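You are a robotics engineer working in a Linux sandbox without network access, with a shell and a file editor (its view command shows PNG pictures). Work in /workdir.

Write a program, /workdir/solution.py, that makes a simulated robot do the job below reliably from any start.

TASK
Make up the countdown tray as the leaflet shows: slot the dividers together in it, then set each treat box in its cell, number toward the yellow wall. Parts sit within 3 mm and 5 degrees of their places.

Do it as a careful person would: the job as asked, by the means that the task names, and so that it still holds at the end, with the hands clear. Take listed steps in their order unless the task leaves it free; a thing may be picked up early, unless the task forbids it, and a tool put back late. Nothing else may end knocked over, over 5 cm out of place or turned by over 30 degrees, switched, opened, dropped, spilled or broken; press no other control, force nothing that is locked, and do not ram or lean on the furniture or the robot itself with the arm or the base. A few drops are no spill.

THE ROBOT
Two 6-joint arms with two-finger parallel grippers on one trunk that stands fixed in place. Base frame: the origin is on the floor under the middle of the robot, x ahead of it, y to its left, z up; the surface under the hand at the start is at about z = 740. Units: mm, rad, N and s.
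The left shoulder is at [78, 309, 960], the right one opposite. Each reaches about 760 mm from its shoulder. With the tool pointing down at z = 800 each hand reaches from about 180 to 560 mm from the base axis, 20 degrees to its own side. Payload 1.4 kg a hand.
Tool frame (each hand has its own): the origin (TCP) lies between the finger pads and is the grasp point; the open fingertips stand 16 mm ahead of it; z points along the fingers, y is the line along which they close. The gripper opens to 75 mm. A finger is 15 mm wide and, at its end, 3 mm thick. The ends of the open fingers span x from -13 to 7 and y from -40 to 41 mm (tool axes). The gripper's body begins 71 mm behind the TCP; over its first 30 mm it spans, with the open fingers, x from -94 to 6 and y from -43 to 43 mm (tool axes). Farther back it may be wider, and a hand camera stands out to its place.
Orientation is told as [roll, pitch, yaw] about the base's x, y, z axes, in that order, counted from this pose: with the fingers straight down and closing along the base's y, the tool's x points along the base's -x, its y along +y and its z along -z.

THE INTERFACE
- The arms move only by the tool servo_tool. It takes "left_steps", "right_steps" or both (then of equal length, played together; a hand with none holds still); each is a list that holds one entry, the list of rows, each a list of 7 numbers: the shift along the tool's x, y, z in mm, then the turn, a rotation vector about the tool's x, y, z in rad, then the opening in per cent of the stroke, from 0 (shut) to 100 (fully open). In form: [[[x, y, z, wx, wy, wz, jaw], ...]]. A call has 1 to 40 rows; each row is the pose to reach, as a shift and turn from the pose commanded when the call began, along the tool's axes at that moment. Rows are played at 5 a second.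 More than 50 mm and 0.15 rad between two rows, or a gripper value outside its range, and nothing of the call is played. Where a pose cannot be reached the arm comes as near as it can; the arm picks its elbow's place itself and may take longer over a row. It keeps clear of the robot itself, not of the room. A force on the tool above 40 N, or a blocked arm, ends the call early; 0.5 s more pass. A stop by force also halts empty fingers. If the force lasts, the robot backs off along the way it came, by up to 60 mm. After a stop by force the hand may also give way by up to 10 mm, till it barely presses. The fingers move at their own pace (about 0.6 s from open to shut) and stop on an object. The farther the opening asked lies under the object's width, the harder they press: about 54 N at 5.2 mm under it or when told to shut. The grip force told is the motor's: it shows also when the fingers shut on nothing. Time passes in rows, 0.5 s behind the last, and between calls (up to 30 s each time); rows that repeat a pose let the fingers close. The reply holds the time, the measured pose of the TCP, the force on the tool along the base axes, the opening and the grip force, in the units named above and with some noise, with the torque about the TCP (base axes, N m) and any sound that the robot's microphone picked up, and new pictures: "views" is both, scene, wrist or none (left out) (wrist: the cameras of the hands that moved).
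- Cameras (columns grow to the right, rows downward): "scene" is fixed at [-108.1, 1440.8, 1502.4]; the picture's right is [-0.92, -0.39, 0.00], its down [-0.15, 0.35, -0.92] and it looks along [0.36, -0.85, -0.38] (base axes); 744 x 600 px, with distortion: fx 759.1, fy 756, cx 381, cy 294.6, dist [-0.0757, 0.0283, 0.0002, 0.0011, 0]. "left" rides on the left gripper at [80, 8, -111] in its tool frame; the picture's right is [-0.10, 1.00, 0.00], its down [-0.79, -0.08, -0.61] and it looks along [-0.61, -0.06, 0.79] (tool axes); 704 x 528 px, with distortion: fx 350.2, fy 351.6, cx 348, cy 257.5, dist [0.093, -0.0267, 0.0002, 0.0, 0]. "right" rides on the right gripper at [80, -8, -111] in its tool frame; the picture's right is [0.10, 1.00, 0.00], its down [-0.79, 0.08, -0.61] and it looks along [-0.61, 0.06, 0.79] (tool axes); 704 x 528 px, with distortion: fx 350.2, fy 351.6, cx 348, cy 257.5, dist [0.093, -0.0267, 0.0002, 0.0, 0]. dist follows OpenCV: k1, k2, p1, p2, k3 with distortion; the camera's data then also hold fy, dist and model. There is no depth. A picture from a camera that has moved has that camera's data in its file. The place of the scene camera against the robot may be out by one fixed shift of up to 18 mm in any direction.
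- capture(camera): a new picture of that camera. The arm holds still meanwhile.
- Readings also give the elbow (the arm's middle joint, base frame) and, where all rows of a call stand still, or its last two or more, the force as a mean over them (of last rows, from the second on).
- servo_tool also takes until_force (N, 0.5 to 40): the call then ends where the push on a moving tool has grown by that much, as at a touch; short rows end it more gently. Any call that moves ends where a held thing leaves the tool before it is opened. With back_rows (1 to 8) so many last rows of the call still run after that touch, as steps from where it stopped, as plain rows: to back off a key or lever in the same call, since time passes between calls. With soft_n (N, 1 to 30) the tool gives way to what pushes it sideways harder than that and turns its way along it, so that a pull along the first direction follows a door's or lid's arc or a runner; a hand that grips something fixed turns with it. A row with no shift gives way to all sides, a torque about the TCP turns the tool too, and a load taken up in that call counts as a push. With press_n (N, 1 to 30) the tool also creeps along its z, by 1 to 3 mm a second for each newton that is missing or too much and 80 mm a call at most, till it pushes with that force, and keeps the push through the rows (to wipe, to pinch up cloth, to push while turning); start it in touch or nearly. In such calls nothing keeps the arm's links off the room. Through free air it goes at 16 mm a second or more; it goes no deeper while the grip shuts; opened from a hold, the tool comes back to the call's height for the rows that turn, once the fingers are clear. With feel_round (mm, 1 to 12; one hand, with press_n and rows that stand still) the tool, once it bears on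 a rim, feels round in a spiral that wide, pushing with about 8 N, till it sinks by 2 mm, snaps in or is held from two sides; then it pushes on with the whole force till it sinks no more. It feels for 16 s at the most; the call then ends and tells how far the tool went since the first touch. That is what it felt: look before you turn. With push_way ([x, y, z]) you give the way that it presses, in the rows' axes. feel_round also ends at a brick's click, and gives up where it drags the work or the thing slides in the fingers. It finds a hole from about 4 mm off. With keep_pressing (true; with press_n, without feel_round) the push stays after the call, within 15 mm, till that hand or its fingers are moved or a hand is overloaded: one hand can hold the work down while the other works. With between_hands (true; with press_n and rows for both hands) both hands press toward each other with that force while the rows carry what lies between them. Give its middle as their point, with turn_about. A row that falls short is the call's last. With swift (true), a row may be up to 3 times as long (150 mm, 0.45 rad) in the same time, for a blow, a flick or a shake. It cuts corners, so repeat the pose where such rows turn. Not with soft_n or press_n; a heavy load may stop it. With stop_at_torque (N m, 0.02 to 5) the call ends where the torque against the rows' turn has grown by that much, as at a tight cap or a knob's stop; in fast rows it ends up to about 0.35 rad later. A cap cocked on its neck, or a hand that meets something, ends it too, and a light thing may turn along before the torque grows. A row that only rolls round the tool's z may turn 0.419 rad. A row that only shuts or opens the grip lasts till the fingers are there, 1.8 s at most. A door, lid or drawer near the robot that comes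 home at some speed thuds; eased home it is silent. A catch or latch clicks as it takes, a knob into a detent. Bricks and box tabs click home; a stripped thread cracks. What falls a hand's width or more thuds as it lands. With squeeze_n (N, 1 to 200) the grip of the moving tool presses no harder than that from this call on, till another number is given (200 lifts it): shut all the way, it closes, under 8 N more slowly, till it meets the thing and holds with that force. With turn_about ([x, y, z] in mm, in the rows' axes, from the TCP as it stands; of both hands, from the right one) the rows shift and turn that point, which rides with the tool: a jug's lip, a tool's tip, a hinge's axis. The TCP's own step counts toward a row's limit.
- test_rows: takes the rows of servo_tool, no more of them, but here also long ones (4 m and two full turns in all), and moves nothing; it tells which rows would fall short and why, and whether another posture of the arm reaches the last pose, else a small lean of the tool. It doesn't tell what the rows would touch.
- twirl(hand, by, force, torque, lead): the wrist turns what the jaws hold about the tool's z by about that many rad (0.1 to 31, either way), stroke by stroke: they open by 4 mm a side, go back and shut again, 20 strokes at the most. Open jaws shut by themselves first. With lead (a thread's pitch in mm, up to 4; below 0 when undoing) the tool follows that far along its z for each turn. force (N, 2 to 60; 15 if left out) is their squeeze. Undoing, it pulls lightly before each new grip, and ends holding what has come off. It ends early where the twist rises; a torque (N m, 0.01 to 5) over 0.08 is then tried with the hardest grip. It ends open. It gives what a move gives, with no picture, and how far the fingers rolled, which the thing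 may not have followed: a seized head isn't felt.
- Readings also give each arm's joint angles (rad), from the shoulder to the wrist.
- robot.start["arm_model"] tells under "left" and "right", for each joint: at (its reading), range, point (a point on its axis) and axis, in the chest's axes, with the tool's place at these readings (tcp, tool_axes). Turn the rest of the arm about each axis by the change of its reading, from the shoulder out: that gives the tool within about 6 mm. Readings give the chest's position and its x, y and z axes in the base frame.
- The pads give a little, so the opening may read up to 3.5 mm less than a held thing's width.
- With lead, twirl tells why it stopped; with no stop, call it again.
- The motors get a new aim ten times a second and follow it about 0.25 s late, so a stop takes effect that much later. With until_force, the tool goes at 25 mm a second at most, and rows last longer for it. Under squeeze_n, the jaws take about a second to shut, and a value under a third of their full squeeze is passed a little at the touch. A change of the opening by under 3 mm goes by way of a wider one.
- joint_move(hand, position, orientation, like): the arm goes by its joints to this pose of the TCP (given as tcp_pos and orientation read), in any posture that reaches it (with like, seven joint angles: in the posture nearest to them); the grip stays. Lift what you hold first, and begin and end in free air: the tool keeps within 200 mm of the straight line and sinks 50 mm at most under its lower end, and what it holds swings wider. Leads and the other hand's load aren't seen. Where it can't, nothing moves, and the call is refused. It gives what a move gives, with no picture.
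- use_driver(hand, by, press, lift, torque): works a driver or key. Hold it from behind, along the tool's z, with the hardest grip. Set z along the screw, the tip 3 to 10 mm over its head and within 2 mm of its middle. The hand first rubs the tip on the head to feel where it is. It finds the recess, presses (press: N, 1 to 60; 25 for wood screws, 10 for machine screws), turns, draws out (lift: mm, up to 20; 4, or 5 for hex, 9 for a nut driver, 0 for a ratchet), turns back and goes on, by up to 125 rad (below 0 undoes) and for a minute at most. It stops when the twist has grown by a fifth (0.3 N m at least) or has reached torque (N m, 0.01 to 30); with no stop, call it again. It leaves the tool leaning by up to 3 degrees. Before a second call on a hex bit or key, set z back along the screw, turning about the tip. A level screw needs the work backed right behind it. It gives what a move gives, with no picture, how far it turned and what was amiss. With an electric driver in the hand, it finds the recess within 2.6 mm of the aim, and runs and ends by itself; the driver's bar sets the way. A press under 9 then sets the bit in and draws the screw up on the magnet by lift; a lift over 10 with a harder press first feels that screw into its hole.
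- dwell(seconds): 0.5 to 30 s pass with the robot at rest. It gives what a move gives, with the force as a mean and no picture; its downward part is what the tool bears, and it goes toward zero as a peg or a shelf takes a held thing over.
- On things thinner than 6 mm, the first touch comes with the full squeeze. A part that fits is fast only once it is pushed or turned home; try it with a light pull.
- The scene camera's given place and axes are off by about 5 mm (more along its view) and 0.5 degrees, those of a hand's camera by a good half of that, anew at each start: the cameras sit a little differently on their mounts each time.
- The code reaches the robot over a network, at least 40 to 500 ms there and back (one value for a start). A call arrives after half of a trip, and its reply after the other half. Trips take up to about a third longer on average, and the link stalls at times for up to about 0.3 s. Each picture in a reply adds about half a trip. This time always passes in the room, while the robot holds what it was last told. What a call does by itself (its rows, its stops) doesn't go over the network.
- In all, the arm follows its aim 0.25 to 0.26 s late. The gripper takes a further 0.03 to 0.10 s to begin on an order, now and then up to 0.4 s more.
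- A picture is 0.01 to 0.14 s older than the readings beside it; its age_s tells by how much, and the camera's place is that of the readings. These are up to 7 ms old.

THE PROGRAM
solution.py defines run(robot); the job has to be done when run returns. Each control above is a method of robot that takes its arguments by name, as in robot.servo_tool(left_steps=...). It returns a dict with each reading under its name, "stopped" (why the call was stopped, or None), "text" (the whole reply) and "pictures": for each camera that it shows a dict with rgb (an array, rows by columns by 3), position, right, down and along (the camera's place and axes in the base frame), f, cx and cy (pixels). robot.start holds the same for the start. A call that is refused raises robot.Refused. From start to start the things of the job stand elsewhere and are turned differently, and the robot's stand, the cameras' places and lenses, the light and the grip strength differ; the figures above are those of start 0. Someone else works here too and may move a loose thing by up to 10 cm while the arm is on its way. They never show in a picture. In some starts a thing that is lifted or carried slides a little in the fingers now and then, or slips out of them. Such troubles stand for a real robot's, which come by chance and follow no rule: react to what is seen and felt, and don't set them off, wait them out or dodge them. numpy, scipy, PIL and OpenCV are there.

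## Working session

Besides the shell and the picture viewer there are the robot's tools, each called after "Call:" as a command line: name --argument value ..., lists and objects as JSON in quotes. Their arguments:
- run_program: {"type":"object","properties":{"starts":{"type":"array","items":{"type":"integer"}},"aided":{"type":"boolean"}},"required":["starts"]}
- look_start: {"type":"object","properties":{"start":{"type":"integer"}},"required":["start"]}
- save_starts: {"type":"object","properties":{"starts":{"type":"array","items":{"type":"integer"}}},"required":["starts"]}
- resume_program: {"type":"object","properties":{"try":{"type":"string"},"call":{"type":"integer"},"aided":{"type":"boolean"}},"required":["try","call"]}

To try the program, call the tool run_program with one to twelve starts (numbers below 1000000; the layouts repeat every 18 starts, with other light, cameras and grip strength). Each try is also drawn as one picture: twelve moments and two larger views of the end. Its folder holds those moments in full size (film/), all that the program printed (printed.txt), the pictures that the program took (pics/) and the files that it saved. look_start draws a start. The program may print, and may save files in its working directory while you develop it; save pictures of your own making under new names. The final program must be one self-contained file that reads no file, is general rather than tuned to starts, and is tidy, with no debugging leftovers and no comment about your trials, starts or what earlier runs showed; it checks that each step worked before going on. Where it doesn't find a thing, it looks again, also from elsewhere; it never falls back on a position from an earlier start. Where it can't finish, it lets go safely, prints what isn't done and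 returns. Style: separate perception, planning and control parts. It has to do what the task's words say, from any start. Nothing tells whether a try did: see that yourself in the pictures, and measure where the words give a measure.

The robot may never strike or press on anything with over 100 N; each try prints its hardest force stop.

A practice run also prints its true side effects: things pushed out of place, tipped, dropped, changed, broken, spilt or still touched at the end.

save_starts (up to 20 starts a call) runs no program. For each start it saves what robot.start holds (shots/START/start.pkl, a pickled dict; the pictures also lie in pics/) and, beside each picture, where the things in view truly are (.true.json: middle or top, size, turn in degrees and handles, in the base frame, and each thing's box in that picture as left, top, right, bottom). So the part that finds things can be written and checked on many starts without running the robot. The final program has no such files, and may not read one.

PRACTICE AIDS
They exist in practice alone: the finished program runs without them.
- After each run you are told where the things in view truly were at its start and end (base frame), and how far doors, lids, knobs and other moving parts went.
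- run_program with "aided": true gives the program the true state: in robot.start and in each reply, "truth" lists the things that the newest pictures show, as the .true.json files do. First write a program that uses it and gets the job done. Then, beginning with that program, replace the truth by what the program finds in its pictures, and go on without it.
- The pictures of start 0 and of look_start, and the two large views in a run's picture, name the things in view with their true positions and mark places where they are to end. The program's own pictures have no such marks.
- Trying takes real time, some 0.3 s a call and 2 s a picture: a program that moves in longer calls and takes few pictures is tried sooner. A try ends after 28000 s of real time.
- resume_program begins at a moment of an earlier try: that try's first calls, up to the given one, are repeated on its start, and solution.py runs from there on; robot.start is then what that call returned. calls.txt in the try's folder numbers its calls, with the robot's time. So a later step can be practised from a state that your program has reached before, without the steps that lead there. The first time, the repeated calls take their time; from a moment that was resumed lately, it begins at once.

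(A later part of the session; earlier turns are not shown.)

```bash
cd /workdir; ls; wc -l src/*.py; cat dev/build.sh; cat dev/devlog.py; cat src/p1_geometry.py src/p2_job.py src/p3_arm.py
```

```text
dev
pics
runs
shots
solution.py
src
start0
summ.py
  128 src/p1_geometry.py
   38 src/p2_job.py
  130 src/p3_arm.py
  294 src/p4_see.py
  304 src/p4_things.py
  217 src/p5_plan.py
  155 src/p6_control.py
  314 src/p7_task.py
 1580 total
#!/bin/bash
# usage: build.sh [extra dev files...]
cd /workdir; cat src/p*.py "$@" > solution.py; python -c "import ast;ast.parse(open('solution.py').read())"


# ---- DEV ONLY
import pickle as _pk, time as _time, traceback as _tb
class _Log:
    def __init__(s,r): s._r=r;s.start=r.start;s.Refused=r.Refused;s.log=[('start',{},r.start)];s.t0=_time.time()
    def now(s): return [e[2]['t'] for e in s.log if 't' in e[2]][-1]
    def __getattr__(s,n):
        def f(**k):
            r=getattr(s._r,n)(**k);s.log.append((n,k,dict(r)))
            if r.get('stopped') or 'sound' in r.get('text','') or 'heard' in r.get('text',''): print('   [call %d]'%(len(s.log)-1),r.get('stopped'),[l for l in r['text'].split('\n') if 'sound' in l or 'heard' in l])
            return r
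        return f
_run=run
def run(robot):
    np.set_printoptions(precision=2,suppress=True,linewidth=200)
    global LOG
    LOG=_Log(robot)
    try: _run(LOG)
    except Exception: _tb.print_exc();print(_tb.format_exc())
    finally:
        _pk.dump(LOG.log,open('log.pkl','wb'));print('real',round(_time.time()-LOG.t0),'cpu',round(_time.process_time()),'calls',len(LOG.log),'pics',sum(e[0]=='capture' for e in LOG.log))
"""Make up the countdown tray: slot the four dividers in, then set the nine treat boxes in their cells.

The arms' readings are too coarse for the fits, so every hand picture is matched against the known
shapes (mat, tray, fingers, parts). That tells where the hand truly is and how it holds a part.
All places are in the board frame: origin on the mat under the tray's middle, x away from the
yellow wall, y toward the divider rack, z up. Units: mm, rad, N.

Parts of this file: geometry, the job, arm model, perception, planning, control, the task.
"""
import itertools
import math

import cv2
import numpy as np

# ======================================================================================
# Geometry
# ======================================================================================

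EYE = np.eye(3)
DOWN = np.diag([-1.0, 1.0, -1.0])
DEG = math.pi / 180


def rotation(vector):
    return cv2.Rodrigues(np.asarray(vector, float))[0]


def rotation_vector(matrix):
    skew_part = np.array([matrix[2, 1] - matrix[1, 2], matrix[0, 2] - matrix[2, 0], matrix[1, 0] - matrix[0, 1]]) / 2
    sine, cosine = np.linalg.norm(skew_part), (np.trace(matrix) - 1) / 2
    if sine < 1e-6:
        return skew_part if cosine > 0 else cv2.Rodrigues(np.ascontiguousarray(matrix))[0].ravel()
    return skew_part * math.atan2(sine, cosine) / sine


def frame(axes=EYE, origin=(0, 0, 0)):
    pose = np.eye(4)
    pose[:3, :3], pose[:3, 3] = axes, origin
    return pose


def shift(x=0.0, y=0.0, z=0.0):
    return frame(EYE, (x, y, z))


def turn(x=0.0, y=0.0, z=0.0):
    return frame(rotation((x, y, z)))


def inverse(pose):
    return frame(pose[:3, :3].T, -pose[:3, :3].T @ pose[:3, 3])


def apply(pose, points):
    return np.asarray(points, float) @ pose[:3, :3].T + pose[:3, 3]


def step_pose(step):
    """Pose of a six-number step: shift, then rotation vector."""
    return frame(rotation(step[3:]), step[:3])


def pose_step(pose):
    return np.r_[pose[:3, 3], rotation_vector(pose[:3, :3])]


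def adjoint(pose):
    """Carries a small step from the axes of `pose` into the axes that `pose` is given in."""
    axes, (x, y, z) = pose[:3, :3], pose[:3, 3]
    cross = np.array([[0, -z, y], [z, 0, -x], [-y, x, 0]])
    return np.block([[axes, cross @ axes], [np.zeros((3, 3)), axes]])


def spread(millimetres, degrees):
    """Covariance of a pose from standard deviations, one for all axes or one for each."""
    return np.diag(np.r_[np.broadcast_to(millimetres, 3), np.broadcast_to(degrees, 3) * DEG] ** 2)


def heading(pose):
    return math.atan2(pose[1, 0], pose[0, 0])


def flat(pose):
    """The level pose on the mat that has this pose's place and heading."""
    return shift(*pose[:2, 3]) @ turn(z=heading(pose))


def lean(pose):
    return math.acos(min(1.0, max(-1.0, pose[2, 2])))


def wrap(angle):
    return (angle + math.pi) % (2 * math.pi) - math.pi


def unit(vectors):
    return vectors / np.maximum(np.linalg.norm(vectors, axis=-1, keepdims=True), 1e-9)


def hand_pose(position, yaw, pitch):
    """Tool pose with its camera looking along `yaw` and the fingers tipped that way by `pitch`."""
    return frame(rotation((0, 0, yaw)) @ rotation((0, -pitch, 0)) @ DOWN, position)


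def corners(low, high):
    return np.array(list(itertools.product(*zip(low, high))), float)


def points_along(start, end, spacing, margin=0.0):
    """Evenly spaced points on a line, and its direction at each."""
    start, end = np.asarray(start, float), np.asarray(end, float)
    length = np.linalg.norm(end - start)
    count = max(1, int((length - 2 * margin) / spacing))
    way = (end - start) / length
    distances = margin + (np.arange(count) + 0.5) * (length - 2 * margin) / count
    return start + distances[:, None] * way, np.tile(way, (count, 1))


def ray_hits_block(eye, points, low, high):
    """Which sight lines from `eye` to `points` pass through the block between `low` and `high`."""
    rays = points - eye
    rays = np.where(np.abs(rays) < 1e-9, 1e-9, rays)
    first, second = (np.asarray(low) - eye) / rays, (np.asarray(high) - eye) / rays
    enter, leave = np.minimum(first, second).max(1), np.maximum(first, second).min(1)
    return (enter < leave) & (leave > 0) & (enter < 1)


# ======================================================================================
# The job: shapes and colours of the things, and the leaflet's steps
# ======================================================================================

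MAT_HEIGHT = 746.0                                   # of the mat's top, in the robot's base frame
TABLE = -6.0
MAT = ((-115.0, -450.0, TABLE), (185.0, 350.0, 0.0))
GRID_PITCH = 10.0
RACK = (125.0, 167.0, 209.0, 251.0)                  # y of the places in the mat's divider rack

# Each thing's own frame has its origin in the middle of its underside; a box's number lies toward -x.
TRAY = ((-84.5, -84.5, 0.0), (84.5, 84.5, 32.0))
LINER = ((-78.0, -78.0, 4.0), (78.0, 78.0, 31.0))                  # the room inside the tray
TRAY_FLOOR = 4.0
CELL_PITCH = 53.0
DIVIDER = ((-80.5, -1.5, 0.0), (80.5, 1.5, 28.0))
BOX = ((-23.5, -23.5, 0.0), (23.5, 23.5, 42.5))
KNOB_X, KNOB_RADIUS, KNOB_TOP = 11.5, 7.0, 57.5


def cell(row, column):
    return shift(row * CELL_PITCH, column * CELL_PITCH, TRAY_FLOOR)


DIVIDER_STEPS = [("black", cell(0.5, 0) @ turn(z=90 * DEG)), ("black", cell(-0.5, 0) @ turn(z=90 * DEG)),
                 ("purple", cell(0, -0.5)), ("purple", cell(0, 0.5))]
BOX_STEPS = {"green": cell(1, -1), "white": cell(1, 0), "orange": cell(1, 1),
             "red": cell(0, -1), "yellow": cell(0, 0), "purple": cell(0, 1),
             "black": cell(-1, -1), "pink": cell(-1, 0), "teal": cell(-1, 1)}

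# Shares of red and green in per cent, and the range of lightness, all counted from the grey of the mat.
COLOURS = [("black", 36.3, 31.5, 0.08, 0.45), ("purple", 35.4, 21.4, 0.2, 0.9), ("green", 35.8, 45.6, 0.25, 1.0),
           ("orange", 57.0, 30.0, 0.35, 1.1), ("orange", 52.5, 30.5, 0.7, 1.1), ("red", 61.0, 20.0, 0.25, 0.85),
           ("pink", 41.5, 28.6, 0.45, 1.1), ("pink", 39.6, 29.3, 1.0, 1.5), ("teal", 20.0, 39.7, 0.25, 0.95),
           ("white", 35.8, 33.1, 0.8, 1.5), ("white", 34.0, 33.2, 1.35, 2.0),
           ("yellow", 46.5, 38.2, 0.45, 1.3), ("yellow", 43.5, 38.2, 0.8, 1.5), ("yellow", 40.6, 38.2, 1.0, 1.7),
           ("wood", 41.8, 33.9, 0.5, 1.5), ("wood", 46.0, 33.0, 0.25, 0.8), ("grey", 33.3, 33.3, 0.4, 1.15)]

# ======================================================================================
# Arm model: kinematics, and the readings' errors as learnt from the pictures
# ======================================================================================

SIDE = {"left": 1, "right": -1}
UPPER_ARM, FOREARM, FOREARM_BEND = 264.0, math.hypot(60, 245), math.atan2(60, 245)
SHOULDER_OFFSET, WRIST_LINK, HAND_LENGTH, HAND_OFFSET = 20.0, 74.0, 166.3, 44.0
JOINT_LOW = np.array([-2.583, -1.536, FOREARM_BEND, -1.536, 0.035, -2.059])
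JOINT_HIGH = np.array([3.019, 2.059, 3.054, 1.536, 3.107, 2.059])
BACKLASH = 0.0025                                    # play of the first joint, to either side


def arm_root(hand):
    return shift(60.0, 300.0 * SIDE[hand], 960.0)


def forward(hand, joints):
    """Tool pose in the frame of the arm's root."""
    side = SIDE[hand]
    upper, fore, wrist = joints[1], joints[1] + joints[2] - FOREARM_BEND, joints[1] + joints[2] + joints[3]
    link, across = np.array([math.sin(wrist), 0, math.cos(wrist)]), np.array([math.cos(wrist), 0, -math.sin(wrist)])
    centre = WRIST_LINK * link + [SHOULDER_OFFSET + UPPER_ARM * math.sin(upper) + FOREARM * math.sin(fore), 0,
                                  UPPER_ARM * math.cos(upper) + FOREARM * math.cos(fore)]
    z = math.sin(joints[4]) * link + [0, -side * math.cos(joints[4]), 0]
    axes = rotation(-side * joints[5] * z) @ np.array([across, np.cross(z, across), z]).T
    return turn(z=-side * joints[0]) @ frame(axes, centre + HAND_LENGTH * z + HAND_OFFSET * axes[:, 0])


def backward(hand, pose):
    """Joint angles for a tool pose in the frame of the arm's root; the elbow is straight if it is too far."""
    side = SIDE[hand]
    centre = pose[:3, 3] - HAND_LENGTH * pose[:3, 2] - HAND_OFFSET * pose[:3, 0]
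    azimuth = math.atan2(centre[1], centre[0])
    x, _, z = (rotation((0, 0, -azimuth)) @ pose[:3, :3]).T
    wrist = math.atan2(z[0], z[2]) % (2 * math.pi)
    out = math.hypot(centre[0], centre[1]) - WRIST_LINK * math.sin(wrist) - SHOULDER_OFFSET
    up = centre[2] - WRIST_LINK * math.cos(wrist)
    cosine = min(1.0, max(-1.0, (out ** 2 + up ** 2 - UPPER_ARM ** 2 - FOREARM ** 2) / (2 * UPPER_ARM * FOREARM)))
    bend = math.acos(cosine)
    upper = math.atan2(out, up) - math.atan2(FOREARM * math.sin(bend), UPPER_ARM + FOREARM * cosine)
    across = np.array([math.cos(wrist), 0, -math.sin(wrist)])
    roll = -side * math.atan2(np.cross(across, x) @ z, across @ x)
    elbow = bend + FOREARM_BEND
    return np.array([-side * azimuth, upper, elbow, wrist - upper - elbow, math.acos(min(1.0, max(-1.0, -side * z[1]))), roll])


def within_range(joints):
    return np.clip(joints, JOINT_LOW + [0.01, 0.01, 0.12, 0.01, 0.01, 0.01], JOINT_HIGH - 0.01)


def joint_margin(joints):
    """How far the nearest joint is from the end of its range; a straight elbow counts as one."""
    margins = np.minimum(joints - JOINT_LOW, JOINT_HIGH - joints)
    margins[2] -= 0.25
    return float(margins.min())


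def gravity_levers(hand, joints):
    """Rough share of the arm's weight that each of the joints 2 to 5 bears."""
    hand_mass = apply(forward(hand, np.r_[0.0, joints[1:]]), (-HAND_OFFSET, 0, -110))
    elbow = SHOULDER_OFFSET + UPPER_ARM * math.sin(joints[1])
    wrist = elbow + FOREARM * math.sin(joints[1] + joints[2] - FOREARM_BEND)
    return np.array([(hand_mass[0] + 0.7 * elbow) / 700, (hand_mass[0] - elbow) / 250,
                     (hand_mass[0] - wrist) / 100, -SIDE[hand] * hand_mass[1] / 50])


class ArmModel:
    """Kalman filter that learns where a hand truly is in the board frame, given the joints' readings."""

    ROOT, OFFSETS, SAG, MOUNT, PLAY, LOCAL = slice(0, 6), slice(6, 11), slice(11, 15), slice(15, 21), 21, slice(22, 28)
    LOCAL_SPREAD = spread(0.5, 0.1)

    def __init__(self, hand, mount):
        self.hand, self.mount = hand, mount
        self.root = shift(z=-MAT_HEIGHT) @ arm_root(hand)
        self.state = np.zeros(28)
        self.state[4], self.state[self.SAG] = -1.2 * DEG, np.array([0.65, 0.2, 0.45, 0.5]) * DEG
        deviations = np.r_[30, 30, 4, np.array([0.5, 0.6, 3]) * DEG, np.array([1, 1.5, 2, 2.5, 2.5]) * DEG,
                           np.full(4, 0.3 * DEG), np.full(3, 1.0), np.full(3, 0.3 * DEG), BACKLASH]
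        self.covariance = np.diag(np.r_[deviations ** 2, np.diag(self.LOCAL_SPREAD)])

    def tool(self, joints, state=None):
        state = self.state if state is None else state
        true = joints + np.r_[state[self.PLAY], state[self.OFFSETS]] + np.r_[0, state[self.SAG] * gravity_levers(self.hand, joints), 0]
        return (self.root @ step_pose(state[self.ROOT]) @ forward(self.hand, true)
                @ step_pose(state[self.MOUNT]) @ step_pose(state[self.LOCAL]))

    def joints_for(self, pose, rounds=3):
        """Readings at which the tool truly has this pose; fewer rounds give a rougher answer."""
        to_root = inverse(self.root @ step_pose(self.state[self.ROOT]))
        wanted = backward(self.hand, to_root @ pose)
        joints = wanted - np.r_[0, self.state[self.OFFSETS]]
        for _ in range(rounds):
            joints = joints + wanted - backward(self.hand, to_root @ self.tool(joints))
        return joints

    def _sensitivity(self, joints, state):
        back = inverse(self.tool(joints, state))
        return np.stack([pose_step(back @ self.tool(joints, state + 1e-4 * way)) / 1e-4 for way in np.eye(len(state))], 1)

    def camera(self, joints):
        """Expected camera pose, and its covariance in the camera's axes."""
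        change = adjoint(inverse(self.mount)) @ self._sensitivity(joints, self.state)
        return self.tool(joints) @ self.mount, change @ self.covariance @ change.T

    def moved(self, before, after, centred):
        """Let the short-lived errors fade over a move; `centred` if it ended with a dither."""
        keep = math.exp(-np.abs(after - before).max() / 0.25 - 0.05)
        scale = np.ones(len(self.state))
        scale[self.PLAY], scale[self.LOCAL] = 0.0, keep
        play = 0.0 if centred else np.clip(self.state[self.PLAY] - (after[0] - before[0]), -BACKLASH, BACKLASH)
        self.state *= scale
        self.state[self.PLAY] = play
        self.covariance *= np.outer(scale, scale)
        self.covariance[self.PLAY, self.PLAY] = (0.7 * BACKLASH) ** 2
        self.covariance[self.LOCAL, self.LOCAL] += (1 - keep ** 2) * self.LOCAL_SPREAD

    def observe(self, joints, camera, covariance):
        """Take in a measured camera pose with its covariance in the camera's axes."""
        measured = camera @ inverse(self.mount)
        noise = adjoint(self.mount) @ covariance @ adjoint(self.mount).T + spread(0.1, 0.03)
        state = self.state
        for _ in range(2):
            change = self._sensitivity(joints, state)
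            gain = self.covariance @ change.T @ np.linalg.inv(change @ self.covariance @ change.T + noise)
            surprise = pose_step(inverse(self.tool(joints, state)) @ measured) + change @ (state - self.state)
            state = self.state + gain @ surprise
        self.state, self.covariance = state, self.covariance - gain @ change @ self.covariance
```

```bash
cd /workdir; cat src/p4_see.py
```

```text
# ======================================================================================
# Perception: matching known shapes to a picture
# ======================================================================================

class View:
    """One picture of a hand camera. `camera` is its pose in the board frame, once that is known."""

    def __init__(self, picture):
        self.rgb = picture["rgb"].astype(np.float32)
        self.size = np.array(self.rgb.shape[1::-1])
        self.focal = np.array([picture["f"], picture.get("fy", picture["f"])])
        self.centre = np.array([picture["cx"], picture["cy"]])
        self.distortion = np.array(picture.get("dist", np.zeros(5)), float)
        self.level = float(np.percentile(self.rgb[::4, ::4].sum(-1), 70))
        self.hidden = np.zeros(self.rgb.shape[:2], np.uint8)       # pixels that the hand covers
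        self.camera = self.palette = self.labels = None
        self.on_board = False

    def project(self, points):
        """Pixels of points given in the camera's frame."""
        plane = points[..., :2] / np.maximum(points[..., 2:], 1e-3)
        square = np.minimum((plane ** 2).sum(-1, keepdims=True), 3.0)
        k1, k2, p1, p2, k3 = self.distortion
        skew = 2 * plane * (plane @ [p2, p1])[..., None] + square * [p2, p1]
        return (plane * (1 + square * (k1 + square * (k2 + square * k3))) + skew) * self.focal + self.centre

    def rays(self, pixels):
        """Sight lines, in the camera's frame, of these pixels."""
        matrix = np.array([[self.focal[0], 0, self.centre[0]], [0, self.focal[1], self.centre[1]], [0, 0, 1]])
        plane = cv2.undistortPoints(np.asarray(pixels, float).reshape(-1, 1, 2), matrix, self.distortion).reshape(-1, 2)
        return np.c_[plane, np.ones(len(plane))]

    def inside(self, pixels, margin=2):
        """Which pixels lie in the picture and beside the hand."""
        nearest = np.clip(np.round(pixels), 0, self.size - 1).astype(int)
        return ((pixels >= margin) & (pixels <= self.size - 1 - margin)).all(-1) & (self.hidden[nearest[..., 1], nearest[..., 0]] == 0)

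    def shows(self, points, margin=2):
        return (points[..., 2] > 20) & self.inside(self.project(points), margin)

    def sample(self, pixels, image=None):
        if not pixels.size:
            return np.zeros(pixels.shape[:-1] + (3,))
        places = pixels.reshape(len(pixels), -1, 2).astype(np.float32)
        values = cv2.remap(self.rgb if image is None else image, places, None, cv2.INTER_LINEAR, borderMode=cv2.BORDER_REPLICATE)
        return values.reshape(*pixels.shape[:-1], -1)


class Profiles:
    """Colours across a shape's edges. `pose` takes the shape's points into the camera's frame."""

    def __init__(self, view, pose, points, ways, reach):
        shown = view.shows(apply(pose, points), 4)
        self.view, self.points, self.ways, self.reach = view, points[shown], ways[shown], reach
        self.pixels = view.project(apply(pose, self.points))
        along = unit(view.project(apply(pose, self.points + 0.1 * self.ways)) - self.pixels)
        self.normals = along[:, ::-1] * [1, -1]
        across, beside = np.arange(-reach - 3, reach + 4), np.array([-1.5, 0, 1.5])
        places = (self.pixels[:, None, None] + across[:, None, None] * self.normals[:, None, None]
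                  + beside[:, None] * along[:, None, None])
        self.colours = view.sample(places).mean(2)
        self.light = self.colours.sum(-1)
        self.warmth = (self.colours[..., 0] - self.colours[..., 2]) / (self.light + 10)

    def at(self, values, offset):
        """A profile's values `offset` pixels along the normal from each place that is searched."""
        return values[:, 3 + offset:values.shape[1] - 3 + offset]

    def slope(self, values):
        return self.at(values, 1) - self.at(values, -1) + 0.4 * (self.at(values, 2) - self.at(values, -2))

    def matches(self, strength, allowed, least, weight=1.0):
        """The strongest allowed peak of each profile, as rows of point, normal, pixel and weight."""
        peaks = (strength[:, 1:-1] >= strength[:, :-2]) & (strength[:, 1:-1] >= strength[:, 2:]) & allowed[:, 1:-1]
        nearness = 1 - 0.3 * (np.arange(1 - self.reach, self.reach) / self.reach) ** 2
        rows, best = np.arange(len(strength)), (strength[:, 1:-1] * peaks * nearness).argmax(1) + 1
        before, top, after = (strength[rows, best + step] for step in (-1, 0, 1))
        offset = best - self.reach + np.clip((before - after) / np.minimum(2 * (before - 2 * top + after), -1e-6), -0.5, 0.5)
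        pixels = self.pixels + self.normals * offset[:, None]
        found = peaks[rows, best - 1] & (top > least) & self.view.inside(pixels, 4)
        return np.c_[self.points, self.normals, pixels, np.broadcast_to(weight, len(rows))][found]


class Fit:
    """Pose of a shape in the camera's frame, fitted to its edges, starting from an expected pose.

    `find_edges(pose, reach)` gives the matches within `reach` pixels. Covariances are in the shape's axes.
    """

    def __init__(self, view, expected, covariance, find_edges, reaches, start=None):
        self.view, self.pose = view, expected if start is None else start
        prior = np.linalg.inv(covariance)
        for reach in reaches:
            self.matches = find_edges(self.pose, reach)
            scale = max(reach / 3, 0.7)
            for _ in range(3):
                self.errors, change = self._linearise()
                weights = self.matches[:, 7] / (1 + (self.errors / scale) ** 2) ** 2 / scale ** 2
                self.information = (change * weights[:, None]).T @ change
                pull = change.T @ (weights * self.errors) - prior @ pose_step(inverse(expected) @ self.pose)
                self.pose = self.pose @ step_pose(np.linalg.solve(self.information + prior, pull))
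        self.covariance = np.linalg.inv(self.information + prior)
        self.inliers = int((np.abs(self.errors) < 0.8).sum())
        self.share = self.inliers / max(len(self.errors), 1)

    def _linearise(self):
        points, normals, found = self.matches[:, :3], self.matches[:, 3:5], self.matches[:, 5:7]
        seen = apply(self.pose, points)
        pixels = self.view.project(seen)
        slopes = np.stack([((self.view.project(seen + 0.01 * axis) - pixels) * normals).sum(1) / 0.01
                           for axis in self.pose[:3, :3].T], 1)
        return ((found - pixels) * normals).sum(1), np.hstack([slopes, np.cross(points, slopes)])


def reaches_from(pixels):
    """Search widths that narrow down from this many pixels."""
    reaches = [int(min(max(pixels, 4), 45))]
    while reaches[-1] > 4:
        reaches.append(max(4, int(reaches[-1] * 0.6)))
    return reaches + [3, 3, 2]


def block_edges(eye, block, spacing, faces_seen=1, margin=1.5):
    """Points on those edges of a block that bound one face seen from `eye` (its outline) or two (its creases).

    On the outline the profiles' normals point into the block.
    """
    bounds = np.array(block, float)
    seen = np.array([eye < bounds[0], eye > bounds[1]])
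    points, ways = [np.zeros((0, 3))], [np.zeros((0, 3))]
    for axis, end_a, end_b in itertools.product(range(3), (0, 1), (0, 1)):
        a, b = (axis + 1) % 3, (axis + 2) % 3
        if int(seen[end_a, a]) + int(seen[end_b, b]) == faces_seen:
            line = bounds.copy()
            line[:, a], line[:, b] = bounds[end_a, a], bounds[end_b, b]
            if np.cross(line[1] - line[0], line[0] - eye) @ (bounds.mean(0) - line[0]) < 0:
                line = line[::-1]
            along, way = points_along(*line, spacing, min(margin, 0.3 * np.ptp(line[:, axis])))
            points.append(along)
            ways.append(way)
    return np.vstack(points), np.vstack(ways)


def join(lines):
    points, ways = zip(*lines)
    return np.vstack(points), np.vstack(ways)


# ---- The board: mat outline, tray outline and the mat's grid --------------------------

def _board_lines():
    (x0, y0, _), (x1, y1, _) = MAT
    ring = [(x0, y0, 0), (x0, y1, 0), (x1, y1, 0), (x1, y0, 0), (x0, y0, 0)]
    x0, y0, x1, y1 = x0 + GRID_PITCH, y0 + GRID_PITCH, x1 - GRID_PITCH, y1 - GRID_PITCH
    grid = ([points_along((x, y0, 0), (x, y1, 0), GRID_PITCH) for x in np.arange(x0, x1 + 1, GRID_PITCH)]
            + [points_along((x0, y, 0), (x1, y, 0), GRID_PITCH) for y in np.arange(y0, y1 + 1, GRID_PITCH)])
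    return join([points_along(a, b, 8, 3) for a, b in zip(ring, ring[1:])]), join(grid)


MAT_OUTLINE, MAT_GRID = _board_lines()
MAT_WARMTH = 0.075                                   # the grey mat stays below this, wood and card lie above


def mat_border_matches(view, pose, points, ways, reach):
    """Edges with the grey mat on one side and wood or card on the other."""
    across = Profiles(view, pose, points, ways, reach)
    on_mat = (across.at(across.warmth, -3) < MAT_WARMTH) & (across.at(across.light, -3) > 0.45 * view.level)
    on_wood = np.maximum(across.at(across.warmth, 2), across.at(across.warmth, 3)) > MAT_WARMTH + 0.015
    return across.matches(across.slope(across.colours[..., 0] - across.colours[..., 2]), on_mat & on_wood, 18, 0.2)


def grid_matches(view, pose, points, ways, reach):
    """Thin bright lines on the mat, where they lie far enough apart in the picture."""
    across = Profiles(view, pose, points, ways, reach)
    neighbours = view.project(apply(pose, across.points + GRID_PITCH * across.ways[:, [1, 0, 2]]))
    light, at = across.light, across.at
    ridge = 2 * at(light, 0) + at(light, 1) + at(light, -1) - 2 * at(light, 2) - 2 * at(light, -2)
    plain = ((np.abs(((neighbours - across.pixels) * across.normals).sum(1)) > max(6, 2.1 * reach))
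             & (light.min(1) > 0.45 * view.level) & (np.ptp(across.colours, axis=2) < 1.2 * MAT_WARMTH * light).all(1))
    even = np.abs(at(light, 3) - at(light, -3)) < 0.5 * ridge
    return across.matches(ridge / (at(light, 0) + 1), even & plain[:, None], 0.035, 0.2)


def fit_board(view, camera, covariance, tray=None):
    """Fit the mat, starting from an expected camera pose with its covariance in the camera's axes.

    Where the tray's pose is not known yet, the tray stands at the origin and is fitted along.
    """
    to_tray = np.eye(4) if tray is None else inverse(tray)

    def find_edges(pose, reach):
        eye = inverse(pose)[:3, 3]

        def unhidden(points, ways):
            free = ~ray_hits_block(apply(to_tray, eye), apply(to_tray, points), (-88, -88, -1), (88, 88, 34))
            return points[free], ways[free]

        borders = [unhidden(*MAT_OUTLINE)] + ([block_edges(eye, TRAY, 4)] if tray is None else [])
        found = [mat_border_matches(view, pose, *join(borders), reach)]
        if reach <= (3 if tray is None else 10):
            found.append(grid_matches(view, pose, *unhidden(*MAT_GRID), reach))
        return np.vstack(found)

    deviations = np.sqrt(np.diag(covariance))
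    pixels = 3.5 * view.focal[0] * (deviations[:3].max() / max(camera[2, 3], 100) + deviations[3:].max())
    return Fit(view, inverse(camera), adjoint(camera) @ (4 * covariance) @ adjoint(camera).T, find_edges, reaches_from(pixels))


def board_fit_is_good(fit):
    return fit.inliers >= 100 and fit.share >= 0.7


def guess_board(view, camera):
    """Likely poses of the board in the frame of `camera`, best first: the mat and tray seen as from above."""
    cell, low, high = 8.0, np.array([100.0, -900.0]), np.array([1000.0, 900.0])
    x, y = np.meshgrid(np.arange(low[0], high[0], cell), np.arange(low[1], high[1], cell), indexing="ij")
    seen = apply(inverse(camera), np.stack([x, y, np.full(x.shape, 5.0)], -1))
    colours = view.sample(view.project(seen), cv2.blur(view.rgb, (5, 5)))
    light = colours.sum(-1)
    grey = (np.ptp(colours, axis=-1) < MAT_WARMTH * light) & (light > 0.65 * view.level)
    wood = (colours[..., 0] - colours[..., 2] > (MAT_WARMTH + 0.015) * light) & (light > 0.5 * view.level)
    evidence = ((grey * 1.0 - wood) * view.shows(seen)).astype(np.float32)
    dx, dy = np.meshgrid(np.arange(-45, 46) * cell, np.arange(-68, 69) * cell, indexing="ij")
    guesses = []
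    for yaw in np.arange(-30, 31, 5) * DEG:
        local = np.stack([dx, dy], -1) @ rotation((0, 0, yaw))[:2, :2]

        def within(block, margin):
            return ((local > np.array(block[0][:2]) - margin) & (local < np.array(block[1][:2]) + margin)).all(-1)

        template = 2.0 * within(MAT, 0) - within(MAT, 40) - 4.0 * within(TRAY, 0)
        score = cv2.filter2D(evidence, -1, template.astype(np.float32), borderType=cv2.BORDER_CONSTANT)
        best = np.unravel_index(score.argmax(), score.shape)
        guesses.append((float(score.max()), shift(x[best], y[best]) @ turn(z=yaw)))
    return [pose for _, pose in sorted(guesses, key=lambda guess: -guess[0])[:3]]


def find_board(view, camera):
    """Fit of the mat with the tray on it, anywhere in a picture; None if they do not show."""
    fits = [fit_board(view, inverse(guess) @ camera, spread(8, 2)) for guess in guess_board(view, camera)]
    fit = max(fits, key=lambda fit: fit.inliers)
    on_tray = (np.abs(fit.errors) < 0.8) & (fit.matches[:, 2] > 1)
    return fit if board_fit_is_good(fit) and on_tray.sum() >= 35 else None


# ---- The hand itself --------------------------------------------------------------------

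FINGER_FACE, FINGER_TIP = 7.5, 11.7                  # x and z of the finger's corner that the camera sees
FINGER_BACKS = ((2.0, 6.0, 8.3, 21.3), (2.6, 6.5, 8.8, 21.7))      # thickness of either finger ...
FINGER_LEVELS = (8.7, -13.3, -19.3, -50.3)                         # ... at these z
FINGER_SECTIONS = ((12.2, -8, 2.6), (-16, -20, 7), (-54, -55, 23.5), (-71, -90, 23.5))    # z, least x and thickness


def finger_lines(hand, gap):
    """Points on the outline of the fingers' backs and tips, with normals that point off the fingers."""
    backs, tips = [], []
    for way, thickness in zip((-SIDE[hand], SIDE[hand]), FINGER_BACKS):
        knots = [(FINGER_FACE, way * (gap / 2 + y), z) for y, z in zip(thickness, FINGER_LEVELS)][::way]
        backs += [points_along(*knots[:2], 2), points_along(*knots[2:], 2)]
        middle = way * (gap / 2 + 1.1)
        tips.append(points_along((FINGER_FACE, middle - 0.5, FINGER_TIP), (FINGER_FACE, middle + 0.5, FINGER_TIP), 0.24))
    return join(backs), join(tips)


def fit_fingers(view, hand, gap, mount, covariance):
    """Fit the open fingers: this gives the camera's true place on the hand."""
    backs, tips = finger_lines(hand, gap)

    def find_edges(pose, reach):
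        found = []
        for (points, ways), weight in ((backs, 0.3), (tips, 1.0))[:1 if reach > 12 else 2]:
            across = Profiles(view, pose, points, ways, reach)
            dark = (across.at(across.light, -3) < 0.75 * view.level) & (np.abs(across.at(across.warmth, -3)) < 0.13)
            found.append(across.matches(across.slope(across.light), dark, 80, weight))
        return np.vstack(found)

    return Fit(view, inverse(mount), covariance, find_edges, (30, 20, 13, 12, 10, 5, 3, 2, 2))


def hand_mask(view, hand, gap, mount, margin):
    """Pixels that the hand covers, with `margin` pixels to spare."""
    mask = np.zeros(view.rgb.shape[:2], np.uint8)
    solids = [corners((-94, -43, -125), (8, 43, -71))]
    for way in (-1, 1):
        rings = [corners((far, way * gap / 2, z), (FINGER_FACE, way * (gap / 2 + thickness), z)) for z, far, thickness in FINGER_SECTIONS]
        solids += [np.vstack(pair) for pair in zip(rings, rings[1:])]
    slider = SIDE[hand] * (gap / 2 + 23.5)
    solids.append(corners((-20, slider, -77), (8, slider - SIDE[hand] * 58, -66)))
    for solid in solids:
        pixels = view.project(apply(inverse(mount), solid))
        cv2.fillConvexPoly(mask, cv2.convexHull(np.round(pixels).astype(np.int32)), 1)
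    return cv2.dilate(mask, np.ones((2 * margin + 1, 2 * margin + 1), np.uint8))
```

```bash
cd /workdir; cat src/p4_things.py
```

```text
# ---- Colours ------------------------------------------------------------------------------

def mat_grey(view):
    """The mat's colour in this picture, if enough of it shows."""
    seen = apply(inverse(view.camera), MAT_GRID[0][::2] + (GRID_PITCH / 2, GRID_PITCH / 2, 0))
    colours = view.sample(view.project(seen[view.shows(seen)]))
    colours = colours[(np.ptp(colours, axis=1) < 1.2 * MAT_WARMTH * colours.sum(1)) & (colours.sum(1) > 0.6 * view.level)]
    return np.median(colours, axis=0) if len(colours) >= 30 and view.on_board else None


class Palette:
    """How the things' colours look in a picture in which the mat has the colour `grey`."""

    def __init__(self, grey):
        self.grey = grey
        names, shades = [], []
        for name, red, green, darkest, lightest in COLOURS:
            for light in np.exp(np.arange(math.log(darkest), math.log(lightest) + 0.06, 0.12)):
                shade = np.minimum(0.03 * light * np.array([red, green, 100 - red - green]) * grey, 255)
                if name == "white" or shade.min() < 228:
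                    names.append(name)
                    shades.append(shade)
        self.names, self.shades = np.array(names), self.features(np.array(shades))

    def features(self, colours):
        balanced = colours / self.grey + 0.02
        light = balanced.sum(-1, keepdims=True)
        return np.concatenate([100 * balanced / light - 33.3, 8 * np.log(light / 3)], -1).astype(np.float32)

    def _distances(self, colours, shades):
        features = self.features(colours)
        return (features ** 2).sum(-1, keepdims=True) - 2 * features @ shades.T + (shades ** 2).sum(-1)

    def name(self, colours):
        return self.names[self._distances(colours, self.shades).argmin(-1)]

    def distance(self, colours, name):
        return np.sqrt(np.maximum(self._distances(colours, self.shades[self.names == name]).min(-1), 0))

    def fits(self, colours, name):
        """Which colours are that one, or hardly to be told from it."""
        distances = np.sqrt(np.maximum(self._distances(colours, self.shades), 0))
        return distances[..., self.names == name].min(-1) < distances.min(-1) + 1.0


def outline_matches(view, pose, points, ways, reach, colour, weight=0.5):
    """Edges that have this colour on their inner side."""
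    across = Profiles(view, pose, points, ways, reach)
    own = view.palette.fits(across.colours, colour)
    brightness = across.colours @ (0.3, 0.59, 0.11)
    tint = sum(across.slope(across.colours[..., channel] - brightness) ** 2 for channel in (0, 2))
    strength = np.sqrt(across.slope(brightness) ** 2 + 0.3 * tint)
    strength *= np.where(across.at(own, -2) & across.at(own, -3), 0.3, 1.0)
    return across.matches(strength, across.at(own, 2) | across.at(own, 3), 0.025 * view.level, weight)


def crease_matches(view, pose, points, ways, reach, colour, weight=0.5):
    """Steps in brightness that have this colour on both sides."""
    across = Profiles(view, pose, points, ways, reach)
    own = view.palette.fits(across.colours, colour)
    return across.matches(np.abs(across.slope(across.light)), across.at(own, 3) & across.at(own, -3), 0.05 * view.level, weight)


def share_in_colour(view, pose, points, colour):
    """How many of these points of a thing show, and which share of those has the colour."""
    seen = apply(pose, points)
    own = view.palette.fits(view.sample(view.project(seen[view.shows(seen)])), colour)
    return len(own), float(own.mean()) if len(own) else 0.0


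def pixels_for(view, pose, covariance, size):
    """How far off in the picture the edges of a thing of this size may lie."""
    deviations = np.sqrt(np.diag(covariance))
    return 2.5 * view.focal[0] * (deviations[:3].max() + size * deviations[3:].max()) / np.linalg.norm(pose[:3, 3])


# ---- The tray and the dividers -------------------------------------------------------------

def fit_tray(view, tray, covariance, dividers=()):
    """Fit the tray, together with the dividers that sit in it, given as colour and place."""
    def find_edges(pose, reach):
        eye = inverse(pose)[:3, 3]
        points, ways = block_edges(eye, TRAY, 3)
        crisp = (points[:, 0] > TRAY[0][0]) | (points[:, 2] > 0)     # the foot of the yellow wall is blurred
        found = [mat_border_matches(view, pose, points[crisp], ways[crisp], reach)]
        if reach <= 4:
            points, ways = join([block_edges(eye, TRAY, 3, faces_seen=2), far_rims(eye)])
            for colour in ("wood", "yellow"):
                found.append(crease_matches(view, pose, points, ways, reach, colour, 0.3))
            for colour, place in dividers:
                points, ways = block_edges(apply(inverse(place), eye), DIVIDER, 4)
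                top = (points[:, 2] == DIVIDER[1][2]) & (np.abs(points[:, 0]) < 75)
                found.append(outline_matches(view, pose, apply(place, points[top]), ways[top] @ place[:3, :3].T, reach, colour, 0.03))
        return np.vstack(found)

    expected = inverse(view.camera) @ tray
    return Fit(view, expected, covariance, find_edges, reaches_from(max(12, pixels_for(view, expected, covariance, 100))))


def far_rims(eye):
    """Upper edges of those inner walls of the tray that face the eye."""
    (_, _, _), (half, _, top) = LINER
    lines = [(np.zeros((0, 3)), np.zeros((0, 3)))]
    for quarter in range(4):
        wall = turn(z=quarter * 90 * DEG)
        if apply(inverse(wall), eye)[0] < half - 40:
            lines.append(points_along(apply(wall, (half, -half, top)), apply(wall, (half, half, top)), 3, 3))
    return join(lines)


def fit_divider(view, expected, covariance, colour):
    """Fit a divider; `expected` is its pose in the camera's frame."""
    def find_edges(pose, reach):
        eye = inverse(pose)[:3, 3]
        points, ways = join([block_edges(eye, DIVIDER, 2.5), end_edges(eye)])
        points_clear = np.abs(np.abs(points[:, 0]) - CELL_PITCH / 2) > 4
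        found = [outline_matches(view, pose, points[points_clear], ways[points_clear], reach, colour)]
        if reach <= 4:
            found.append(crease_matches(view, pose, *block_edges(eye, DIVIDER, 2.5, faces_seen=2), reach, colour, 0.3))
        return np.vstack(found)

    return Fit(view, expected, covariance, find_edges, reaches_from(pixels_for(view, expected, covariance, 40)))


def divider_shows(view, pose, colour):
    """Whether the upper edge of a divider at this pose in the board frame has this colour in the picture."""
    count, share = share_in_colour(view, inverse(view.camera) @ pose, points_along((-76, 0, 25), (76, 0, 25), 4)[0], colour)
    return count >= 12 and share > 0.75


def end_edges(eye):
    """More points on the short edges of a divider's outline."""
    points, ways = block_edges(eye, DIVIDER, 0.4, margin=0.9)
    short = ways[:, 1] != 0
    return points[short], ways[short]


# ---- The treat boxes ---------------------------------------------------------------------------

BOX_SEEN = ((-23.0, -23.0, 1.4), (23.0, 23.0, 42.3))               # the box without its bevelled foot
LID = np.array([(x, y, BOX_SEEN[1][2]) for x in np.linspace(-20, 20, 17) for y in np.linspace(-20, 20, 17)])
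QUARTERS = [turn(z=quarter * 90 * DEG) for quarter in range(4)]


def behind_knob(eye, points, margin):
    """Which points of a box the knob, grown by a margin, hides from the eye."""
    rays = eye - points
    to_top = (KNOB_TOP + margin - points[:, 2]) / np.maximum(rays[:, 2], 1e-3)
    to_axis = (KNOB_X, 0) - points[:, :2]
    nearest = np.clip((to_axis * rays[:, :2]).sum(1) / np.maximum((rays[:, :2] ** 2).sum(1), 1e-3), 0, to_top)
    return np.linalg.norm(to_axis - nearest[:, None] * rays[:, :2], axis=1) < KNOB_RADIUS + margin


def box_faces(eye):
    """Points on the plain parts of the faces that the eye sees."""
    lid = [(x, y, BOX[1][2]) for x in (-18, -9, 0) for y in (-19, -14, 14, 19)]
    side = np.array([(BOX[1][0], y, z) for y in (-18, -6, 6, 18) for z in (8, 22, 36)])
    return np.vstack([lid] + [apply(way, side) for way in QUARTERS if apply(inverse(way), eye)[0] > BOX[1][0] + 0.15 * eye[2]])


def fit_box(view, expected, covariance, colour, start=None):
    """Fit a box; `expected` is its pose in the camera's frame."""
    def find_edges(pose, reach):
        eye = inverse(pose)[:3, 3]
        found = []
        for faces_seen, matcher in ((1, outline_matches), (2, crease_matches))[:1 if reach > 10 else 2]:
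            points, ways = block_edges(eye, BOX_SEEN, 2.5, faces_seen, 2.5)
            free = (points[:, 2] < BOX_SEEN[1][2]) | ~behind_knob(eye, points, 1)
            found.append(matcher(view, pose, points[free], ways[free], reach, colour))
        return np.vstack(found)

    fit = Fit(view, expected, covariance, find_edges, reaches_from(pixels_for(view, expected, covariance, 30)), start)
    eye = inverse(fit.pose)[:3, 3]
    outline = apply(fit.pose, block_edges(eye, BOX_SEEN, 2.5, 1, 2.5)[0])
    fit.shown = float(view.shows(outline, 4).mean())
    fit.support = fit.inliers / max(fit.shown * len(outline), 20)
    fit.colour = share_in_colour(view, fit.pose, box_faces(eye), colour)[1]
    return fit


def knob_points(eye):
    """Points on the knob's top and on that side of it which faces the eye."""
    angles = math.atan2(eye[1], eye[0] - KNOB_X) + np.array([-0.7, 0, 0.7])
    side = [(KNOB_X + KNOB_RADIUS * math.cos(angle), KNOB_RADIUS * math.sin(angle), BOX[1][2] + z) for angle in angles for z in (3, 7, 11)]
    return np.array(side + [(KNOB_X + x, y, KNOB_TOP) for x in (-3, 3) for y in (-3, 3)])


def find_knob(view, pose):
    """Which quarter turn of a fitted box explains its lid best, by what lead, and how wooden the knob then looks."""
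    lid = LID[view.shows(apply(pose, LID))]
    if len(lid) < 0.3 * len(LID):
        return QUARTERS[0], 0.0, 0.0
    features = view.palette.features(view.sample(view.project(apply(pose, lid))))
    plain = np.median(features, axis=0)
    marked = np.clip(np.linalg.norm(features - plain, axis=1) / 3 - 1, 0, 1)
    scores, knobs = [], []
    for way in QUARTERS:
        eye, points = inverse(pose @ way)[:3, 3], apply(inverse(way), lid)
        stray = ~behind_knob(eye, points, 2) & ((points[:, 0] > 1) | (np.abs(points[:, 1]) > 8))
        seen = apply(pose @ way, knob_points(eye))
        colours = view.sample(view.project(seen[view.shows(seen)]))
        to_lid, to_wood = np.linalg.norm(view.palette.features(colours) - plain, axis=1), view.palette.distance(colours, "wood")
        knobs.append(np.clip(2 * (to_lid - to_wood) / (to_lid + to_wood + 1), -1, 1).mean() if len(colours) >= 5 else 0.0)
        scores.append(knobs[-1] - marked[stray].sum() / 25)
    second, best = np.argsort(scores)[2:]
    return QUARTERS[best], scores[best] - scores[second], knobs[best]


def resting(x, y, yaw):
    """Pose of a box that stands at this place, and its covariance: on the mat's edge it leans."""
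    pose = shift(x, y) @ turn(z=yaw)
    feet = apply(pose, corners(*BOX))[:, :2]
    on_mat = ((feet > np.array(MAT[0][:2]) + 3) & (feet < np.array(MAT[1][:2]) - 3)).all(1)
    near_mat = ((feet > np.array(MAT[0][:2]) - 8) & (feet < np.array(MAT[1][:2]) + 8)).all(1)
    if on_mat.all() or not near_mat.any():
        return shift(z=0 if on_mat.all() else TABLE) @ pose, spread((4, 4, 0.4), (0.4, 0.4, 6))
    return shift(z=TABLE / 2) @ pose, spread((4, 4, 2), (6, 6, 6))


def refit_box(view, pose, colour):
    """Fit a standing box from about this pose in the board frame, and see which way its knob lies."""
    start = inverse(view.camera) @ pose
    for _ in range(2):
        expected, covariance = resting(*pose[:2, 3], heading(pose))
        fit = fit_box(view, inverse(view.camera) @ expected, covariance, colour, start)
        start, pose = fit.pose, view.camera @ fit.pose
    way, fit.knob_lead, fit.knob = find_knob(view, fit.pose)
    fit.pose, fit.place = fit.pose @ way, pose @ way
    return fit


def box_fit_is_good(fit):
    return fit.shown > 0.45 and fit.support > 0.65 and fit.colour > 0.6 and fit.knob > 0.2


def box_fit_quality(fit):
    """For choosing among sightings of a box: near, whole and with a plain knob is best."""
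    return min(fit.support, 1.0) * fit.shown * min(fit.knob_lead + 0.5, 1.0) / np.linalg.norm(fit.pose[:3, 3])


def ground_point(view, pixel, height):
    """Where a pixel's sight line comes down to this height; None if it does not, within reach."""
    ray = view.camera[:3, :3] @ view.rays(pixel)[0]
    length = (height - view.camera[2, 3]) / min(ray[2], -1e-6)
    return view.camera[:3, 3] + length * ray if 0 < length < 900 else None


def labels(view):
    """The name of each pixel's colour, in half the picture's resolution; empty where the hand is."""
    if view.labels is None:
        view.labels = view.palette.name(cv2.resize(view.rgb, None, fx=0.5, fy=0.5, interpolation=cv2.INTER_AREA))
        view.labels[view.hidden[::2, ::2] > 0] = ""
    return view.labels


def colour_spots(view, colour):
    """Places on the table, best first, where a box-sized patch of the colour stands out."""
    x, y = np.meshgrid(np.arange(-400, 330, 8.0), np.arange(-900, 900, 8.0))
    points = np.c_[x.ravel(), y.ravel(), np.full(x.size, 20.0)]
    seen = apply(inverse(view.camera), points)
    near = view.shows(seen) & (np.linalg.norm(seen, axis=1) < 800) & (seen[:, 2] > 0.5 * np.linalg.norm(seen, axis=1))
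    points, pixels, radii = points[near], view.project(seen[near]) / 2, 13 * view.focal[0] / seen[near, 2:]

    def count(mask, size):
        sums = cv2.integral(mask.astype(np.uint8))
        (left, top), (right, bottom) = (np.clip(pixels + way * size * radii, 0, mask.shape[::-1]).astype(int).T for way in (-1, 1))
        return sums[bottom, right] - sums[top, right] - sums[bottom, left] + sums[top, left]

    (own_inner, own_outer), (inner, outer) = ([count(mask, size) for size in (0.8, 1.8)] for mask in (labels(view) == colour, labels(view) != ""))
    filled = own_inner / np.maximum(inner, 1.2 * radii[:, 0] ** 2)
    scores = np.where(filled > 0.45, filled - (own_outer - own_inner) / np.maximum(outer - inner, 1), 0)
    spots = []
    while len(spots) < 3 and len(scores) and scores.max() > 0.25:
        spots.append(points[scores.argmax()])
        scores[np.linalg.norm(points - spots[-1], axis=1) < 55] = 0
    return spots


def guess_boxes(view, colour, spot):
    """Two differently turned poses near a spot in which a box's outline covers the colour well."""
    border = 300
    own = np.pad((labels(view) == colour) * 2.0 - (labels(view) != ""), border).astype(np.float32)
    guesses = []
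    for yaw in np.arange(0, 90, 10) * DEG:
        pose = inverse(view.camera) @ resting(*spot[:2], yaw)[0]
        outline = view.project(apply(pose, corners(*BOX))) / 2 + border
        low, size = outline.min(0).astype(int), np.ptp(outline, axis=0).astype(int) + 2
        shape = cv2.fillConvexPoly(np.zeros(size[::-1], np.float32), cv2.convexHull(np.round(outline - low).astype(np.int32)), 1)
        slack = size.max() // 3
        window = own[max(low[1] - slack, 0):low[1] + size[1] + slack, max(low[0] - slack, 0):low[0] + size[0] + slack]
        if window.shape == tuple(size[::-1] + 2 * slack):
            _, score, _, place = cv2.minMaxLoc(cv2.matchTemplate(window, shape, cv2.TM_CCORR))
            moved = ground_point(view, view.project(apply(pose, (0, 0, 20))) + 2 * (np.array(place) - slack), (view.camera @ pose)[2, 3] + 20)
            guesses += [] if moved is None else [(score, resting(*moved[:2], yaw)[0])]
    poses = [pose for _, pose in sorted(guesses, key=lambda guess: -guess[0])]
    return poses[:1] + [pose for pose in poses if abs(wrap(4 * (heading(pose) - heading(poses[0])))) > 100 * DEG][:1]


def find_box(view, colour):
    """The best fit of an upright box of this colour anywhere in the picture, or None."""
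    fits = [refit_box(view, guess, colour) for spot in colour_spots(view, colour) for guess in guess_boxes(view, colour, spot)]
    return max(filter(box_fit_is_good, fits), key=lambda fit: fit.support, default=None)
```

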